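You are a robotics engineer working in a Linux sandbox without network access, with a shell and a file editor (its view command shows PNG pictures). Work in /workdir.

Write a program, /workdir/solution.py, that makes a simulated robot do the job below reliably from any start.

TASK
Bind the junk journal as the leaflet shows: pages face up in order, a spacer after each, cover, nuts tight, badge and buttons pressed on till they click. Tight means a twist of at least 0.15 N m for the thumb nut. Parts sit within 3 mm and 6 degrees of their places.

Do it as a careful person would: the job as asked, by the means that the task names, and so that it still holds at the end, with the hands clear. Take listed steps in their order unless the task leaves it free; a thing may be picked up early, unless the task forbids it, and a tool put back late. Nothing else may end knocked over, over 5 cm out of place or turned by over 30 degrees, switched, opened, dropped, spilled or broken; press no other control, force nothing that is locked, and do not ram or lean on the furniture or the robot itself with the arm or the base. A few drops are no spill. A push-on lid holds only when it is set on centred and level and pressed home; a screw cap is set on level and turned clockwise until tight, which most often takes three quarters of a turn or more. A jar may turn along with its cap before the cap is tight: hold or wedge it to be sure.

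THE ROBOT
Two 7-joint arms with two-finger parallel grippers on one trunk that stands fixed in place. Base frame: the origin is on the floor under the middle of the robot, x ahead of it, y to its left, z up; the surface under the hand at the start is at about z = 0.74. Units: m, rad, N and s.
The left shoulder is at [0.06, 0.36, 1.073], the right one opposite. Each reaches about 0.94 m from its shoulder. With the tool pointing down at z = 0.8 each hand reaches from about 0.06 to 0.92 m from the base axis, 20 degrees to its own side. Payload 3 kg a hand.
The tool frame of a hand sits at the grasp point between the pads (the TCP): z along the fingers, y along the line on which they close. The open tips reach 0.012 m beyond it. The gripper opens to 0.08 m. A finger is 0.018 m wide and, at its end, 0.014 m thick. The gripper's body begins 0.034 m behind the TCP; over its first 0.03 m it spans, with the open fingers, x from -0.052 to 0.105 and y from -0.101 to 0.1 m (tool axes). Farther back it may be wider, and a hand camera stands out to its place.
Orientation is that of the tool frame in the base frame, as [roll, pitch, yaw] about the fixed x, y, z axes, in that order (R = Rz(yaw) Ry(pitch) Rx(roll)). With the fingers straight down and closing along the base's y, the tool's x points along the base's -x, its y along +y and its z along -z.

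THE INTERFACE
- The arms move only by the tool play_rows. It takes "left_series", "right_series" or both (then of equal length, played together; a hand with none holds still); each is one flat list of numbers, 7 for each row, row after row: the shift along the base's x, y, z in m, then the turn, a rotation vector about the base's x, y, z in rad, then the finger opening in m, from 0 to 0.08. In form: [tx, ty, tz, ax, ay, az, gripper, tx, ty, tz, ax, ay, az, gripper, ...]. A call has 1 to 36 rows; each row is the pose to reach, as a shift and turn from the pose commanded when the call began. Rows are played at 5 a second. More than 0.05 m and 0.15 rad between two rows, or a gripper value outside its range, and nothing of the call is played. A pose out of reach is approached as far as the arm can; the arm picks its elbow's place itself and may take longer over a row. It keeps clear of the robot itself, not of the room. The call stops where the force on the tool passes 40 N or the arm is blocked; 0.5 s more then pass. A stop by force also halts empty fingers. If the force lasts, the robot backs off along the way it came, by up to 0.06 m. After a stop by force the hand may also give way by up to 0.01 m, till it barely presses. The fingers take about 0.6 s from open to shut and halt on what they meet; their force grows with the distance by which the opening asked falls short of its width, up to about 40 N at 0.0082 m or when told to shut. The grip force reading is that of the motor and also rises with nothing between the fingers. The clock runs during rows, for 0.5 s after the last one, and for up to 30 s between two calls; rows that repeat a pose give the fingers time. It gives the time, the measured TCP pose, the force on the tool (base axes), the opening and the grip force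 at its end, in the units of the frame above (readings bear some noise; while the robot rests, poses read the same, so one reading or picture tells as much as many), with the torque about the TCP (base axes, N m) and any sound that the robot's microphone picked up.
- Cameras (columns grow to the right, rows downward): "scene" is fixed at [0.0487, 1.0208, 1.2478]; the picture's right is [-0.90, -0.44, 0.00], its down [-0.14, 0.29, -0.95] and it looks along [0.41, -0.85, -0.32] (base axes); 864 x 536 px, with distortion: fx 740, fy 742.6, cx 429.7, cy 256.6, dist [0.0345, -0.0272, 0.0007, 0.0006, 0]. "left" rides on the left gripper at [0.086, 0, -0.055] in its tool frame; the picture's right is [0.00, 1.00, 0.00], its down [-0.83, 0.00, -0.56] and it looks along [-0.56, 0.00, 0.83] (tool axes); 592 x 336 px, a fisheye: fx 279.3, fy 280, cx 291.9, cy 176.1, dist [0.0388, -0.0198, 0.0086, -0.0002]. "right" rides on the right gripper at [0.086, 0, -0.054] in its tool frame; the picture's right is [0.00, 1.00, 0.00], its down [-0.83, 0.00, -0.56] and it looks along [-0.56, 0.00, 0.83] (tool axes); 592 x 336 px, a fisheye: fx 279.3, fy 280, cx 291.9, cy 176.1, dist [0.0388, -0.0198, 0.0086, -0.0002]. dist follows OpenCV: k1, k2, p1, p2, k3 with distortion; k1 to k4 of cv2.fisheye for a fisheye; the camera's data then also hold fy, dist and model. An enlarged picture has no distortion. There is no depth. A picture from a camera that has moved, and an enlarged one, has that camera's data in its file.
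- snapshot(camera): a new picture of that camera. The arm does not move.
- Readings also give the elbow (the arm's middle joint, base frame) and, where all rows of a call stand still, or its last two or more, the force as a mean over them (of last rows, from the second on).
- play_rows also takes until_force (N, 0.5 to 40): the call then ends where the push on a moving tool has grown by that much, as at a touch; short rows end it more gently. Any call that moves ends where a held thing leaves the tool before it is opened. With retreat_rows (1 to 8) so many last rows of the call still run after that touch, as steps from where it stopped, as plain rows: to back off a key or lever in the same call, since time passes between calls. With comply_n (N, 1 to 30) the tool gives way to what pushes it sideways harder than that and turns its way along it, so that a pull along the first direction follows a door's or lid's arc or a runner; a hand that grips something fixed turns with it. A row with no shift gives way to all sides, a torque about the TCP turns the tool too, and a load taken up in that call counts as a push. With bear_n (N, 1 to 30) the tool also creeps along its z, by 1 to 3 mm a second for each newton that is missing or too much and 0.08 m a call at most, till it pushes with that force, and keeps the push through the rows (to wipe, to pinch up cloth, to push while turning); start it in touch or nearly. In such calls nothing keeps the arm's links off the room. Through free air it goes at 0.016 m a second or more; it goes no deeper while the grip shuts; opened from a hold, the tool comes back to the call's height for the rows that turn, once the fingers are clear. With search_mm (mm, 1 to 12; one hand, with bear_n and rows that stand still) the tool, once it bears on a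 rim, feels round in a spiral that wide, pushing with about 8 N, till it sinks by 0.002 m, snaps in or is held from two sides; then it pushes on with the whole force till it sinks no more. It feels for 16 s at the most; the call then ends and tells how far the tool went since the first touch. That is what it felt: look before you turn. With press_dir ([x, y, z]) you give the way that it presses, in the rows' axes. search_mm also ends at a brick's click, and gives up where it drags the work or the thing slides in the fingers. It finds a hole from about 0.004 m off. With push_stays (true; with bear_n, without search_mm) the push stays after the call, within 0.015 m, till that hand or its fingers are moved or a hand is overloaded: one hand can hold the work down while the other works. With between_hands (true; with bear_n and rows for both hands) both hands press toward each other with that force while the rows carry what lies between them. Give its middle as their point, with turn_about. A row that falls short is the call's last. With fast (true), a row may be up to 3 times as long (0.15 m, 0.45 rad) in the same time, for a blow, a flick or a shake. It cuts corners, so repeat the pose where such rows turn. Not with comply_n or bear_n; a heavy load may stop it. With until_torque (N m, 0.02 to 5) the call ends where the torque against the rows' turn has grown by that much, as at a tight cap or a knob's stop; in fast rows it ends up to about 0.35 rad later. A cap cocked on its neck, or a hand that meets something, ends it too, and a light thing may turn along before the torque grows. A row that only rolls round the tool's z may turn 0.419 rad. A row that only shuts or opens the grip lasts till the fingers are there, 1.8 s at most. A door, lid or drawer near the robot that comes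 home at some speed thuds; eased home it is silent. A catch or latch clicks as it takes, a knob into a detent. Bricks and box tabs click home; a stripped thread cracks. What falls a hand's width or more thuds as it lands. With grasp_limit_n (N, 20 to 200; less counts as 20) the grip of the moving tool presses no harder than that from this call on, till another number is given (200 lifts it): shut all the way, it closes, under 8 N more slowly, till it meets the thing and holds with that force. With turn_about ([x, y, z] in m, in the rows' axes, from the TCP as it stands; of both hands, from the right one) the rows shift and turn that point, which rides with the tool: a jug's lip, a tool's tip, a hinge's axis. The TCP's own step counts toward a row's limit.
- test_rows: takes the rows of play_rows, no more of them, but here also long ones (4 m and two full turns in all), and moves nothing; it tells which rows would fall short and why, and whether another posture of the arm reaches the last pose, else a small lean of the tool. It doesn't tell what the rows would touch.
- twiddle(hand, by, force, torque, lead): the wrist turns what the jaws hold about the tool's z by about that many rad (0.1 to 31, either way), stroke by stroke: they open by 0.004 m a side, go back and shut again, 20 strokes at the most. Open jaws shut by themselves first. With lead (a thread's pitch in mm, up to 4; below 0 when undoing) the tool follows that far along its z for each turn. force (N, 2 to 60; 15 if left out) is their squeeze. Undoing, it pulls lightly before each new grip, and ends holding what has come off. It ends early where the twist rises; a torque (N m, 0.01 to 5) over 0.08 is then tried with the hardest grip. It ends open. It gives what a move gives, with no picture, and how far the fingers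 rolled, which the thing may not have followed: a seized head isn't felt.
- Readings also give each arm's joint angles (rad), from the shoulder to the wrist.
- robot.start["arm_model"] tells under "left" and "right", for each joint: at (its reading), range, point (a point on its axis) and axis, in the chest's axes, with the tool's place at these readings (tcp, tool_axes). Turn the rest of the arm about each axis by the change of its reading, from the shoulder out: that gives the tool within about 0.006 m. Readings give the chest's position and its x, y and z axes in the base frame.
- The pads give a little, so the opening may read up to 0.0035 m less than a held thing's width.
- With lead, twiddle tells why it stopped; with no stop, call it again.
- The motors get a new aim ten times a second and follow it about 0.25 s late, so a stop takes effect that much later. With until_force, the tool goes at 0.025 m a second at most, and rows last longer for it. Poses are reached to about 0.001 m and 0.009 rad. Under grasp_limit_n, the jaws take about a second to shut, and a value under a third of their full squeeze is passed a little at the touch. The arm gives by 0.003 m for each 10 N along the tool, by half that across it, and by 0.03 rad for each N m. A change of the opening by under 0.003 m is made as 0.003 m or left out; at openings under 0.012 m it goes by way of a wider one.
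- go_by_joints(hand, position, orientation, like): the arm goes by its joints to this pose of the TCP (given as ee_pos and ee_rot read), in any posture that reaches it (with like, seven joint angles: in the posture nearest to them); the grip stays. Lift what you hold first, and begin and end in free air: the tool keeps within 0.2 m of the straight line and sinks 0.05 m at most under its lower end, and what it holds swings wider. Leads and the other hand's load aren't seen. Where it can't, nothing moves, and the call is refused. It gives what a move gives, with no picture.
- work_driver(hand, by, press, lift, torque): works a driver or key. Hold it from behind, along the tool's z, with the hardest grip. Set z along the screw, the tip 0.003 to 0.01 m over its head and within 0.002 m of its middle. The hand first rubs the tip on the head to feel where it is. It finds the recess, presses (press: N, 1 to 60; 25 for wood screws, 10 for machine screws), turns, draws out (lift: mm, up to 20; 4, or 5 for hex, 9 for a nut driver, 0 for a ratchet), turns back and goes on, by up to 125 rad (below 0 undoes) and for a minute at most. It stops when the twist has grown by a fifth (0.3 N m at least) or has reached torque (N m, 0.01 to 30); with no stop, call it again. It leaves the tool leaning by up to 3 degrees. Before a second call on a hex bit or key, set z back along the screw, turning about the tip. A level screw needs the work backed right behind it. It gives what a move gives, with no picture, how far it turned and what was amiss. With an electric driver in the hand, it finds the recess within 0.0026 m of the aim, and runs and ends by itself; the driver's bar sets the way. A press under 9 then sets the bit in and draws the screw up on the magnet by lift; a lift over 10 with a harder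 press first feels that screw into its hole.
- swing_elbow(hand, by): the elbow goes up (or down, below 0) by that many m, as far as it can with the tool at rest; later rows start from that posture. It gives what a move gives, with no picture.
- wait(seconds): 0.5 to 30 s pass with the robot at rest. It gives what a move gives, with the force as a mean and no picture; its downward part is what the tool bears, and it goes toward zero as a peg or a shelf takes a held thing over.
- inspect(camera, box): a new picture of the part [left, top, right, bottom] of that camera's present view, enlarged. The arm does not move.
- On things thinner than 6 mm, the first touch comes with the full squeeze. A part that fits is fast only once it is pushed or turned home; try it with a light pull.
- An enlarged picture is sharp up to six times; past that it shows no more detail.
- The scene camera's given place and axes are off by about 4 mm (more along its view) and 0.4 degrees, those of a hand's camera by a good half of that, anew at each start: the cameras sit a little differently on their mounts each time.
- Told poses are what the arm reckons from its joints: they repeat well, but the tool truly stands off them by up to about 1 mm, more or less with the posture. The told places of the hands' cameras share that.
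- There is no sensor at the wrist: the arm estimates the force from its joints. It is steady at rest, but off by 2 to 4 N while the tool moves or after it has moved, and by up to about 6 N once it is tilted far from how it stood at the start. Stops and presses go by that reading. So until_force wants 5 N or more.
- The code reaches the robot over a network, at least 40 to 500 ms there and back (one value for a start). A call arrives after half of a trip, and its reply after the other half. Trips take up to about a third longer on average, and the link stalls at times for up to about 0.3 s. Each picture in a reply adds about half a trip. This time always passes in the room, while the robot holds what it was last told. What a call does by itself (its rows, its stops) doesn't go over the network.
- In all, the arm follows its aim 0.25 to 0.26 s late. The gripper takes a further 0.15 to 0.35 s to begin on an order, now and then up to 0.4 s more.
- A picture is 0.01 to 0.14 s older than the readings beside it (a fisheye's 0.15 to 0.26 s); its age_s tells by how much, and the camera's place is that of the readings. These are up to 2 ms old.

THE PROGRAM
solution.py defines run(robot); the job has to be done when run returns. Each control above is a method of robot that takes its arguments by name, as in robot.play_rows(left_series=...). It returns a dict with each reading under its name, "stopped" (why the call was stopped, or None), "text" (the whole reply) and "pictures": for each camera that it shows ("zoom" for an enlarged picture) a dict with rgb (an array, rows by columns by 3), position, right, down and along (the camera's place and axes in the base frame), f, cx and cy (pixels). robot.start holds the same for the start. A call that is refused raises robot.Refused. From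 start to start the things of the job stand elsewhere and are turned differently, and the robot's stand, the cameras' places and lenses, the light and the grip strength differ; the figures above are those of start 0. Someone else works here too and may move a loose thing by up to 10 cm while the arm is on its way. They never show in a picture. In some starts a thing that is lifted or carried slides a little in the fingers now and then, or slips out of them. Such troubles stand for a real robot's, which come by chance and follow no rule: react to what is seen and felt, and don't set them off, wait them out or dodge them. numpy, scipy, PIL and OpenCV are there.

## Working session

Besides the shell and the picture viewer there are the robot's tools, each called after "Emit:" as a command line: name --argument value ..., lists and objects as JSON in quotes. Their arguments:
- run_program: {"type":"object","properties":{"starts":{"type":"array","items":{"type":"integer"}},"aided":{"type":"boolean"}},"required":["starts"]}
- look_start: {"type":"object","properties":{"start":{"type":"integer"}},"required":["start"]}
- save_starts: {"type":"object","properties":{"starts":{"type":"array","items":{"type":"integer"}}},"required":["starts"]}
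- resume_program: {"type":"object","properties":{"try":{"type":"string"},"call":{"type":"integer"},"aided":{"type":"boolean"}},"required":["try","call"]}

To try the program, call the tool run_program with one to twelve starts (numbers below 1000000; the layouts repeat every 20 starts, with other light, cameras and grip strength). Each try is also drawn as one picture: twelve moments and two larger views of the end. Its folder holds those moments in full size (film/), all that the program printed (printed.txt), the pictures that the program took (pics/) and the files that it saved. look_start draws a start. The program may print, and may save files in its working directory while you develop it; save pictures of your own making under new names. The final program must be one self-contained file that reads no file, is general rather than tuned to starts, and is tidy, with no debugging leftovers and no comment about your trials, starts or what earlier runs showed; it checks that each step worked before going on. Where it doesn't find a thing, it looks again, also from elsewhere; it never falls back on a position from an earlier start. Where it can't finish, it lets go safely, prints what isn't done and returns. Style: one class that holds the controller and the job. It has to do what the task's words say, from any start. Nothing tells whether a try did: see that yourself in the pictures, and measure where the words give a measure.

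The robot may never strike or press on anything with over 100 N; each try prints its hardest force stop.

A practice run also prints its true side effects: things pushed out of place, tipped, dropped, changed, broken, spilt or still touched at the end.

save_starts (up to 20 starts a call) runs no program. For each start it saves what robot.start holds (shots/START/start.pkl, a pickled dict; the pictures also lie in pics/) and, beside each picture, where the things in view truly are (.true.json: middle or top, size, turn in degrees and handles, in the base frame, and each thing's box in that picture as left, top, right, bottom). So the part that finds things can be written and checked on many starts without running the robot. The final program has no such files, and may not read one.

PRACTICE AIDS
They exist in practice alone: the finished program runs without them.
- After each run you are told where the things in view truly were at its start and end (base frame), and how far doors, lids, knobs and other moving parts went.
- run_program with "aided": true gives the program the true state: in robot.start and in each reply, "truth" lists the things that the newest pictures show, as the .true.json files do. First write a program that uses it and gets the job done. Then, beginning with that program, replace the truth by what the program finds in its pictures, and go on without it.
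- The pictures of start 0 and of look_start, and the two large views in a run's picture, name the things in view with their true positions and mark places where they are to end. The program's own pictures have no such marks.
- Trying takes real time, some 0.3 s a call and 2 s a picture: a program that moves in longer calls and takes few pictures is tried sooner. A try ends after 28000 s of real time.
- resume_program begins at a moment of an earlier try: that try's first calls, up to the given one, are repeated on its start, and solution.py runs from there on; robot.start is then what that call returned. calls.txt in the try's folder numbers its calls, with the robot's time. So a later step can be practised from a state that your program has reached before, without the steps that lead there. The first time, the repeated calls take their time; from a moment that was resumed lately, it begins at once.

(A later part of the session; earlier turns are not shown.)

Emit:
run_program --starts '[720,721,722,724,727,729,731,738]' --aided true

```text
start 720: the program ran to its end; ended at 1574 s after 992 calls; force stops 0; side effects: none; picture: runs/027_start720/film.png
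truly, at the start (base frame, m): blue page middle [0.67, 0.175, 0.758], turned -90.0 degrees; spacer strip middle [0.505, 0.275, 0.757], turned -90.0 degrees; red page middle [0.67, -0.185, 0.758], turned -90.0 degrees; spacer strip middle [0.505, 0.225, 0.757], turned -90.0 degrees; yellow page middle [0.656, 0.09, 0.758], turned -94.0 degrees; spacer strip middle [0.505, 0.175, 0.757], turned -90.0 degrees; green page middle [0.655, 0.271, 0.758], turned -92.0 degrees; spacer strip middle [0.505, 0.125, 0.757], turned -90.0 degrees; purple page middle [0.68, -0.357, 0.758], turned -86.0 degrees; spacer strip middle [0.505, 0.075, 0.757], turned -90.0 degrees; front cover middle [0.675, -0.269, 0.758], turned -83.0 degrees; thumb nut middle [0.57, 0.024, 0.746], turned -37.0 degrees; thumb nut middle [0.51, -0.116, 0.746], turned -78.0 degrees; mask badge middle [0.535, -0.463, 0.744], turned -122.0 degrees; bone button middle [0.553, -0.294, 0.744], turned -8.0 degrees; bone button middle [0.434, -0.232, 0.744], turned -112.0 degrees
truly, at the end (base frame, m): blue page middle [0.63, -0.049, 0.764], turned -90.0 degrees; spacer strip middle [0.631, -0.03, 0.765], turned -90.0 degrees; red page middle [0.631, -0.049, 0.772], turned -90.0 degrees; spacer strip middle [0.631, -0.03, 0.79], turned -90.0 degrees; yellow page middle [0.631, -0.049, 0.781], turned -90.0 degrees; spacer strip middle [0.63, -0.031, 0.782], turned -89.0 degrees; green page middle [0.631, -0.049, 0.789], turned -90.0 degrees; spacer strip middle [0.631, -0.03, 0.774], turned -90.0 degrees; purple page middle [0.63, -0.05, 0.797], turned -90.0 degrees; spacer strip middle [0.631, -0.031, 0.799], turned -90.0 degrees; front cover middle [0.631, -0.05, 0.806], turned -91.0 degrees; thumb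 nut middle [0.57, 0.024, 0.746], turned -37.0 degrees; thumb nut middle [0.51, -0.116, 0.746], turned -79.0 degrees; mask badge middle [0.535, -0.463, 0.744], turned -122.0 degrees; bone button middle [0.555, -0.294, 0.744], turned -8.0 degrees; bone button middle [0.434, -0.232, 0.744], turned -112.0 degrees

start 721: the program ran to its end; ended at 1185 s after 603 calls; force stops 1, the hardest at 40 N; side effects: none; picture: runs/027_start721/film.png
truly, at the start (base frame, m): blue page middle [0.67, 0.125, 0.758], turned -90.0 degrees; spacer strip middle [0.505, 0.225, 0.757], turned -90.0 degrees; red page middle [0.668, -0.242, 0.758], turned -94.0 degrees; spacer strip middle [0.505, 0.175, 0.757], turned -90.0 degrees; yellow page middle [0.682, 0.039, 0.758], turned -100.0 degrees; spacer strip middle [0.505, 0.125, 0.757], turned -90.0 degrees; green page middle [0.677, 0.222, 0.758], turned -89.0 degrees; spacer strip middle [0.505, 0.075, 0.757], turned -90.0 degrees; purple page middle [0.686, -0.409, 0.758], turned -95.0 degrees; spacer strip middle [0.505, 0.025, 0.757], turned -90.0 degrees; front cover middle [0.666, -0.324, 0.758], turned -88.0 degrees; thumb nut middle [0.744, -0.176, 0.746], turned -113.0 degrees; thumb nut middle [0.426, -0.273, 0.746], turned 172.0 degrees; mask badge middle [0.497, -0.164, 0.744], turned -62.0 degrees; bone button middle [0.414, -0.085, 0.744], turned -6.0 degrees; bone button middle [0.439, -0.156, 0.744], turned -138.0 degrees
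truly, at the end (base frame, m): blue page middle [0.631, -0.1, 0.764], turned -90.0 degrees; spacer strip middle [0.631, -0.082, 0.79], turned -90.0 degrees; red page middle [0.631, -0.101, 0.772], turned -90.0 degrees; spacer strip middle [0.631, -0.081, 0.782], turned -90.0 degrees; yellow page middle [0.631, -0.101, 0.781], turned -90.0 degrees; spacer strip middle [0.631, -0.082, 0.774], turned -90.0 degrees; green page middle [0.631, -0.101, 0.789], turned -90.0 degrees; spacer strip middle [0.631, -0.082, 0.799], turned -90.0 degrees; purple page middle [0.631, -0.1, 0.797], turned -90.0 degrees; spacer strip middle [0.631, -0.082, 0.765], turned -91.0 degrees; front cover middle [0.63, -0.1, 0.806], turned -90.0 degrees; thumb nut middle [0.744, -0.176, 0.746], turned -113.0 degrees; thumb nut middle [0.426, -0.273, 0.746], turned 172.0 degrees; mask badge middle [0.497, -0.165, 0.744], turned -62.0 degrees; bone button middle [0.414, -0.085, 0.744], turned -6.0 degrees; bone button middle [0.439, -0.156, 0.744], turned -138.0 degrees

start 722: the program ran to its end; ended at 1828 s after 844 calls; force stops 3, the hardest at 40 N; side effects: none; picture: runs/027_start722/film.png
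truly, at the start (base frame, m): blue page middle [0.559, 0.175, 0.758], turned -86.0 degrees; spacer strip middle [0.405, 0.275, 0.757], turned -90.0 degrees; red page middle [0.566, -0.186, 0.758], turned -88.0 degrees; spacer strip middle [0.405, 0.225, 0.757], turned -90.0 degrees; yellow page middle [0.558, 0.086, 0.758], turned -90.0 degrees; spacer strip middle [0.405, 0.175, 0.757], turned -90.0 degrees; green page middle [0.574, 0.257, 0.758], turned -86.0 degrees; spacer strip middle [0.405, 0.125, 0.757], turned -90.0 degrees; purple page middle [0.577, -0.359, 0.758], turned -91.0 degrees; spacer strip middle [0.405, 0.075, 0.757], turned -90.0 degrees; front cover middle [0.554, -0.276, 0.758], turned -86.0 degrees; thumb nut middle [0.317, -0.019, 0.746], turned 22.0 degrees; thumb nut middle [0.364, -0.377, 0.746], turned -71.0 degrees; mask badge middle [0.333, -0.132, 0.744], turned -173.0 degrees; bone button middle [0.413, -0.355, 0.744], turned -29.0 degrees; bone button middle [0.399, -0.056, 0.744], turned 82.0 degrees
truly, at the end (base frame, m): blue page middle [0.53, -0.05, 0.764], turned -90.0 degrees; spacer strip middle [0.53, -0.03, 0.799], turned -90.0 degrees; red page middle [0.527, -0.056, 0.772], turned -99.0 degrees; spacer strip middle [0.531, -0.031, 0.79], turned -90.0 degrees; yellow page middle [0.531, -0.05, 0.781], turned -90.0 degrees; spacer strip middle [0.53, -0.031, 0.774], turned -90.0 degrees; green page middle [0.53, -0.049, 0.789], turned -90.0 degrees; spacer strip middle [0.531, -0.031, 0.782], turned -91.0 degrees; purple page middle [0.53, -0.049, 0.797], turned -90.0 degrees; spacer strip middle [0.531, -0.031, 0.765], turned -90.0 degrees; front cover middle [0.53, -0.05, 0.806], turned -90.0 degrees; thumb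 nut middle [0.317, -0.019, 0.746], turned 22.0 degrees; thumb nut middle [0.364, -0.377, 0.746], turned -71.0 degrees; mask badge middle [0.333, -0.132, 0.744], turned -173.0 degrees; bone button middle [0.413, -0.355, 0.744], turned -29.0 degrees; bone button middle [0.399, -0.056, 0.744], turned 82.0 degrees

start 724: the program ran to its end; ended at 9574 s after 5095 calls; force stops 4, the hardest at 40 N; side effects: none; picture: runs/027_start724/film.png
truly, at the start (base frame, m): blue page middle [0.62, 0.067, 0.758], turned -89.0 degrees; spacer strip middle [0.455, 0.175, 0.757], turned -90.0 degrees; red page middle [0.616, -0.285, 0.758], turned -86.0 degrees; spacer strip middle [0.455, 0.125, 0.757], turned -90.0 degrees; yellow page middle [0.629, -0.011, 0.758], turned -88.0 degrees; spacer strip middle [0.455, 0.075, 0.757], turned -90.0 degrees; green page middle [0.62, 0.165, 0.758], turned -90.0 degrees; spacer strip middle [0.455, 0.025, 0.757], turned -90.0 degrees; purple page middle [0.62, -0.465, 0.758], turned -90.0 degrees; spacer strip middle [0.455, -0.025, 0.757], turned -90.0 degrees; front cover middle [0.624, -0.368, 0.758], turned -92.0 degrees; thumb nut middle [0.4, -0.474, 0.746], turned -149.0 degrees; thumb nut middle [0.481, -0.26, 0.746], turned -131.0 degrees; mask badge middle [0.438, -0.345, 0.744], turned 103.0 degrees; bone button middle [0.362, -0.138, 0.744], turned 102.0 degrees; bone button middle [0.372, -0.404, 0.744], turned 21.0 degrees
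truly, at the end (base frame, m): blue page middle [0.581, -0.151, 0.764], turned -90.0 degrees; spacer strip middle [0.581, -0.13, 0.765], turned -90.0 degrees; red page middle [0.62, -0.144, 0.791], turned -97.0 degrees; spacer strip middle [0.452, 0.121, 0.757], turned -89.0 degrees; yellow page middle [0.456, -0.348, 0.75], turned -91.0 degrees; spacer strip middle [0.455, 0.075, 0.757], turned -90.0 degrees; green page middle [0.426, -0.281, 0.751], turned -86.0 degrees; spacer strip middle [0.454, 0.021, 0.757], turned -90.0 degrees; purple page middle [0.585, -0.21, 0.755], turned -91.0 degrees; spacer strip middle [0.455, -0.025, 0.757], turned -90.0 degrees; front cover middle [0.429, -0.41, 0.749], turned -90.0 degrees; thumb nut middle [0.4, -0.474, 0.746], turned -149.0 degrees; thumb nut middle [0.486, -0.263, 0.746], turned -127.0 degrees; mask badge middle [0.441, -0.323, 0.744], turned 105.0 degrees; bone button middle [0.362, -0.139, 0.744], turned 102.0 degrees; scrap tray middle [0.53, 0.44, 0.751], turned -90.0 degrees

start 727: the program ran to its end; ended at 1227 s after 571 calls; force stops 0; side effects: none; picture: runs/027_start727/film.png
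truly, at the start (base frame, m): blue page middle [0.574, 0.069, 0.758], turned -89.0 degrees; spacer strip middle [0.405, 0.175, 0.757], turned -90.0 degrees; red page middle [0.569, -0.281, 0.758], turned -89.0 degrees; spacer strip middle [0.405, 0.125, 0.757], turned -90.0 degrees; yellow page middle [0.558, -0.008, 0.758], turned -91.0 degrees; spacer strip middle [0.405, 0.075, 0.757], turned -90.0 degrees; green page middle [0.567, 0.17, 0.758], turned -96.0 degrees; spacer strip middle [0.405, 0.025, 0.757], turned -90.0 degrees; purple page middle [0.578, -0.466, 0.758], turned -93.0 degrees; spacer strip middle [0.405, -0.025, 0.757], turned -90.0 degrees; front cover middle [0.555, -0.373, 0.758], turned -83.0 degrees; thumb nut middle [0.388, -0.438, 0.746], turned -49.0 degrees; thumb nut middle [0.449, -0.251, 0.746], turned 12.0 degrees; mask badge middle [0.445, -0.368, 0.744], turned -18.0 degrees; bone button middle [0.57, -0.557, 0.744], turned -45.0 degrees; bone button middle [0.386, -0.249, 0.744], turned 132.0 degrees
truly, at the end (base frame, m): blue page middle [0.53, -0.15, 0.764], turned -90.0 degrees; spacer strip middle [0.53, -0.131, 0.765], turned -90.0 degrees; red page middle [0.53, -0.15, 0.772], turned -90.0 degrees; spacer strip middle [0.531, -0.132, 0.799], turned -90.0 degrees; yellow page middle [0.531, -0.15, 0.781], turned -90.0 degrees; spacer strip middle [0.53, -0.131, 0.774], turned -90.0 degrees; green page middle [0.531, -0.15, 0.789], turned -90.0 degrees; spacer strip middle [0.531, -0.131, 0.782], turned -90.0 degrees; purple page middle [0.531, -0.151, 0.797], turned -90.0 degrees; spacer strip middle [0.531, -0.131, 0.79], turned -90.0 degrees; front cover middle [0.53, -0.15, 0.806], turned -90.0 degrees; thumb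 nut middle [0.388, -0.438, 0.746], turned -49.0 degrees; thumb nut middle [0.449, -0.251, 0.746], turned 12.0 degrees; mask badge middle [0.445, -0.368, 0.744], turned -18.0 degrees; bone button middle [0.57, -0.557, 0.744], turned -45.0 degrees; bone button middle [0.385, -0.249, 0.744], turned 132.0 degrees
solution.py:1285: RuntimeWarning: invalid value encountered in arccos
  self.note("put down", six_of(inv(self.jig) @ goal @ DOWN), np.degrees(np.arccos((goal @ self.held)[2, 2])))

start 729: the program ran to its end; ended at 1248 s after 606 calls; force stops 2, the hardest at 40 N; side effects: none; picture: runs/027_start729/film.png
truly, at the start (base frame, m): blue page middle [0.57, 0.175, 0.758], turned -90.0 degrees; spacer strip middle [0.405, 0.275, 0.757], turned -90.0 degrees; red page middle [0.563, -0.19, 0.758], turned -89.0 degrees; spacer strip middle [0.405, 0.225, 0.757], turned -90.0 degrees; yellow page middle [0.561, 0.09, 0.758], turned -96.0 degrees; spacer strip middle [0.405, 0.175, 0.757], turned -90.0 degrees; green page middle [0.584, 0.256, 0.758], turned -87.0 degrees; spacer strip middle [0.405, 0.125, 0.757], turned -90.0 degrees; purple page middle [0.569, -0.361, 0.758], turned -89.0 degrees; spacer strip middle [0.405, 0.075, 0.757], turned -90.0 degrees; front cover middle [0.563, -0.274, 0.758], turned -80.0 degrees; thumb nut middle [0.339, -0.09, 0.746], turned -35.0 degrees; thumb nut middle [0.402, -0.005, 0.746], turned -125.0 degrees; mask badge middle [0.435, -0.147, 0.744], turned -178.0 degrees; bone button middle [0.336, -0.254, 0.744], turned 146.0 degrees; bone button middle [0.678, -0.343, 0.744], turned 178.0 degrees
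truly, at the end (base frame, m): blue page middle [0.53, -0.05, 0.764], turned -90.0 degrees; spacer strip middle [0.531, -0.031, 0.79], turned -90.0 degrees; red page middle [0.531, -0.049, 0.772], turned -90.0 degrees; spacer strip middle [0.53, -0.031, 0.782], turned -90.0 degrees; yellow page middle [0.53, -0.049, 0.781], turned -90.0 degrees; spacer strip middle [0.531, -0.03, 0.774], turned -90.0 degrees; green page middle [0.531, -0.05, 0.789], turned -90.0 degrees; spacer strip middle [0.531, -0.031, 0.799], turned -90.0 degrees; purple page middle [0.53, -0.05, 0.797], turned -90.0 degrees; spacer strip middle [0.53, -0.031, 0.765], turned -90.0 degrees; front cover middle [0.53, -0.05, 0.806], turned -90.0 degrees; thumb nut middle [0.339, -0.09, 0.746], turned -35.0 degrees; thumb nut middle [0.402, -0.005, 0.746], turned -125.0 degrees; mask badge middle [0.435, -0.147, 0.744], turned -178.0 degrees; bone button middle [0.336, -0.254, 0.744], turned 146.0 degrees; bone button middle [0.678, -0.343, 0.744], turned 178.0 degrees

start 731: the program ran to its end; ended at 1336 s after 757 calls; force stops 1, the hardest at 40 N; side effects: none; picture: runs/027_start731/film.png
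truly, at the start (base frame, m): blue page middle [0.508, 0.075, 0.758], turned -94.0 degrees; spacer strip middle [0.355, 0.175, 0.757], turned -90.0 degrees; red page middle [0.52, -0.285, 0.758], turned -90.0 degrees; spacer strip middle [0.355, 0.125, 0.757], turned -90.0 degrees; yellow page middle [0.528, -0.011, 0.758], turned -93.0 degrees; spacer strip middle [0.355, 0.075, 0.757], turned -90.0 degrees; green page middle [0.52, 0.165, 0.758], turned -88.0 degrees; spacer strip middle [0.355, 0.025, 0.757], turned -90.0 degrees; purple page middle [0.536, -0.459, 0.758], turned -98.0 degrees; spacer strip middle [0.355, -0.025, 0.757], turned -90.0 degrees; front cover middle [0.514, -0.369, 0.758], turned -82.0 degrees; thumb nut middle [0.409, -0.357, 0.746], turned 140.0 degrees; thumb nut middle [0.561, -0.586, 0.746], turned -51.0 degrees; mask badge middle [0.294, -0.448, 0.744], turned 94.0 degrees; bone button middle [0.409, -0.312, 0.744], turned 62.0 degrees; bone button middle [0.323, -0.185, 0.744], turned -47.0 degrees
truly, at the end (base frame, m): blue page middle [0.48, -0.15, 0.764], turned -90.0 degrees; spacer strip middle [0.481, -0.131, 0.765], turned -90.0 degrees; red page middle [0.48, -0.15, 0.772], turned -90.0 degrees; spacer strip middle [0.481, -0.132, 0.799], turned -90.0 degrees; yellow page middle [0.481, -0.151, 0.781], turned -90.0 degrees; spacer strip middle [0.481, -0.132, 0.774], turned -91.0 degrees; green page middle [0.481, -0.15, 0.789], turned -90.0 degrees; spacer strip middle [0.481, -0.132, 0.782], turned -90.0 degrees; purple page middle [0.481, -0.15, 0.797], turned -90.0 degrees; spacer strip middle [0.481, -0.131, 0.79], turned -90.0 degrees; front cover middle [0.48, -0.15, 0.806], turned -91.0 degrees; thumb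 nut middle [0.409, -0.357, 0.746], turned 140.0 degrees; thumb nut middle [0.561, -0.586, 0.746], turned -51.0 degrees; mask badge middle [0.294, -0.448, 0.744], turned 94.0 degrees; bone button middle [0.409, -0.311, 0.744], turned 63.0 degrees; bone button middle [0.323, -0.184, 0.744], turned -47.0 degrees
solution.py:1285: RuntimeWarning: invalid value encountered in arccos
  self.note("put down", six_of(inv(self.jig) @ goal @ DOWN), np.degrees(np.arccos((goal @ self.held)[2, 2])))

start 738: the program crashed; ended at 62 s after 32 calls; force stops 0; side effects: none; picture: runs/027_start738/film.png
truly, at the start (base frame, m): blue page middle [0.755, 0.181, 0.758], turned -94.0 degrees; spacer strip middle [0.605, 0.275, 0.757], turned -90.0 degrees; red page middle [0.755, -0.187, 0.758], turned -85.0 degrees; spacer strip middle [0.605, 0.225, 0.757], turned -90.0 degrees; yellow page middle [0.778, 0.08, 0.758], turned -85.0 degrees; spacer strip middle [0.605, 0.175, 0.757], turned -90.0 degrees; green page middle [0.76, 0.272, 0.758], turned -89.0 degrees; spacer strip middle [0.605, 0.125, 0.757], turned -90.0 degrees; purple page middle [0.786, -0.361, 0.758], turned -96.0 degrees; spacer strip middle [0.605, 0.075, 0.757], turned -90.0 degrees; front cover middle [0.773, -0.27, 0.758], turned -95.0 degrees; thumb nut middle [0.518, -0.003, 0.746], turned 100.0 degrees; thumb nut middle [0.526, -0.307, 0.746], turned 38.0 degrees; mask badge middle [0.609, -0.093, 0.744], turned 80.0 degrees; bone button middle [0.808, -0.453, 0.744], turned -48.0 degrees; bone button middle [0.591, -0.032, 0.744], turned 54.0 degrees
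truly, at the end (base frame, m): blue page middle [0.755, 0.181, 0.758], turned -94.0 degrees; spacer strip middle [0.605, 0.275, 0.757], turned -90.0 degrees; red page middle [0.755, -0.187, 0.758], turned -85.0 degrees; spacer strip middle [0.605, 0.225, 0.757], turned -90.0 degrees; yellow page middle [0.778, 0.08, 0.758], turned -85.0 degrees; spacer strip middle [0.605, 0.175, 0.757], turned -90.0 degrees; green page middle [0.76, 0.272, 0.758], turned -89.0 degrees; spacer strip middle [0.605, 0.125, 0.757], turned -90.0 degrees; purple page middle [0.786, -0.361, 0.758], turned -96.0 degrees; spacer strip middle [0.605, 0.075, 0.757], turned -90.0 degrees; front cover middle [0.773, -0.27, 0.758], turned -95.0 degrees; thumb nut middle [0.518, -0.003, 0.746], turned 100.0 degrees; thumb nut middle [0.526, -0.307, 0.746], turned 38.0 degrees; mask badge middle [0.609, -0.093, 0.744], turned 80.0 degrees; bone button middle [0.808, -0.453, 0.744], turned -48.0 degrees; bone button middle [0.591, -0.032, 0.744], turned 54.0 degrees
Traceback (most recent call last):
  File "solution.py", line 1674, in run
    exercise(robot, [('blue', 2), ('spacer', 0), ('red', 2), ('spacer', 0), ('yellow', 1), ('spacer', 0), ('green', 1), ('spacer', 0), ('purple', 1), ('spacer', 0), ('cover', 1)], over=True)
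    ~~~~~~~~^^^^^^^^^^^^^^^^^^^^^^^^^^^^^^^^^^^^^^^^^^^^^^^^^^^^^^^^^^^^^^^^^^^^^^^^^^^^^^^^^^^^^^^^^^^^^^^^^^^^^^^^^^^^^^^^^^^^^^^^^^^^^^^^^^^^^^^^^^^^^^^^^^^^^^^^^^^^^^^^^^^^^^^^^^^^^^^^^^
  File "solution.py", line 1654, in exercise
    for hand in ('right', 'left'): b.calibrate(hand)
                                   ~~~~~~~~~~~^^^^^^
  File "solution.py", line 991, in calibrate
    raise Unfinished("the back cover was not felt where it was seen")
<run_path>.Unfinished: the back cover was not felt where it was seen
```

```bash
cd /workdir; ls; ls runs | tail -15; wc -l src/*.py; cat dev/build.sh; cat dev/log.sh dev/rlog.sh dev/span.sh
```

```text
__pycache__
dev
old
pics
runs
shots
solution.py
src
start0
026_start703
026_start706
026_start709
026_start711
026_start714
026_start717
026_start718
027_start720
027_start721
027_start722
027_start724
027_start727
027_start729
027_start731
027_start738
  702 src/1_head.py
  292 src/2_ctrl.py
  572 src/3_job.py
 1566 total
#!/bin/bash
# build.sh [test tail]: development build; with no argument, the job with hooks
cd /workdir; cat src/*.py dev/hooks.py $1 > solution.py; python3 -m py_compile solution.py
#!/bin/bash
# log.sh run [grep pattern to keep] [width]
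grep -v sighting /workdir/runs/$1/log.txt | sed 's/array//g; s/np.float64//g; s/np.True_/T/; s/np.False_/F/; s/  */ /g' | grep -E "${2:-.}" | cut -c1-${3:-150}
#!/bin/bash
/workdir/dev/log.sh $1 "${3:-DRAG|SHORT|swung|SLIP|SEARCH|TRUE|RECOV|GAVE|grip|put down|width|test_rows|PLAY|left over}" 260 | python3 -c "
import sys,re
last=None
for l in sys.stdin:
    l=re.sub(r'-?\d+\.\d*', lambda m: (('%.1f' if abs(float(m[0]))<3.2 else '%.0f')%float(m[0])).replace('-0.0','0').replace('0.0','0'), l.rstrip())
    l=re.sub(r'[(),\']','',l); l=re.sub(r'  +',' ',l).replace('[ ','[').replace(' ]',']')
    l=l.replace('hand out of reach approached as far as the arm can: ','').replace(' 1 is at the shoulder','').replace('the commanded pose is now the measured one','')
    k='SHORT' in l
    if not (k and last): print(l[:${2:-110}])
    last=k
"
#!/bin/bash
# span.sh run from to [width] [exclude]
/workdir/dev/rlog.sh $1 ${4:-150} . | awk -F'[][ ]' "\$2>=$2 && \$2<=$3" | grep -vE "${5:-elbow}"
```

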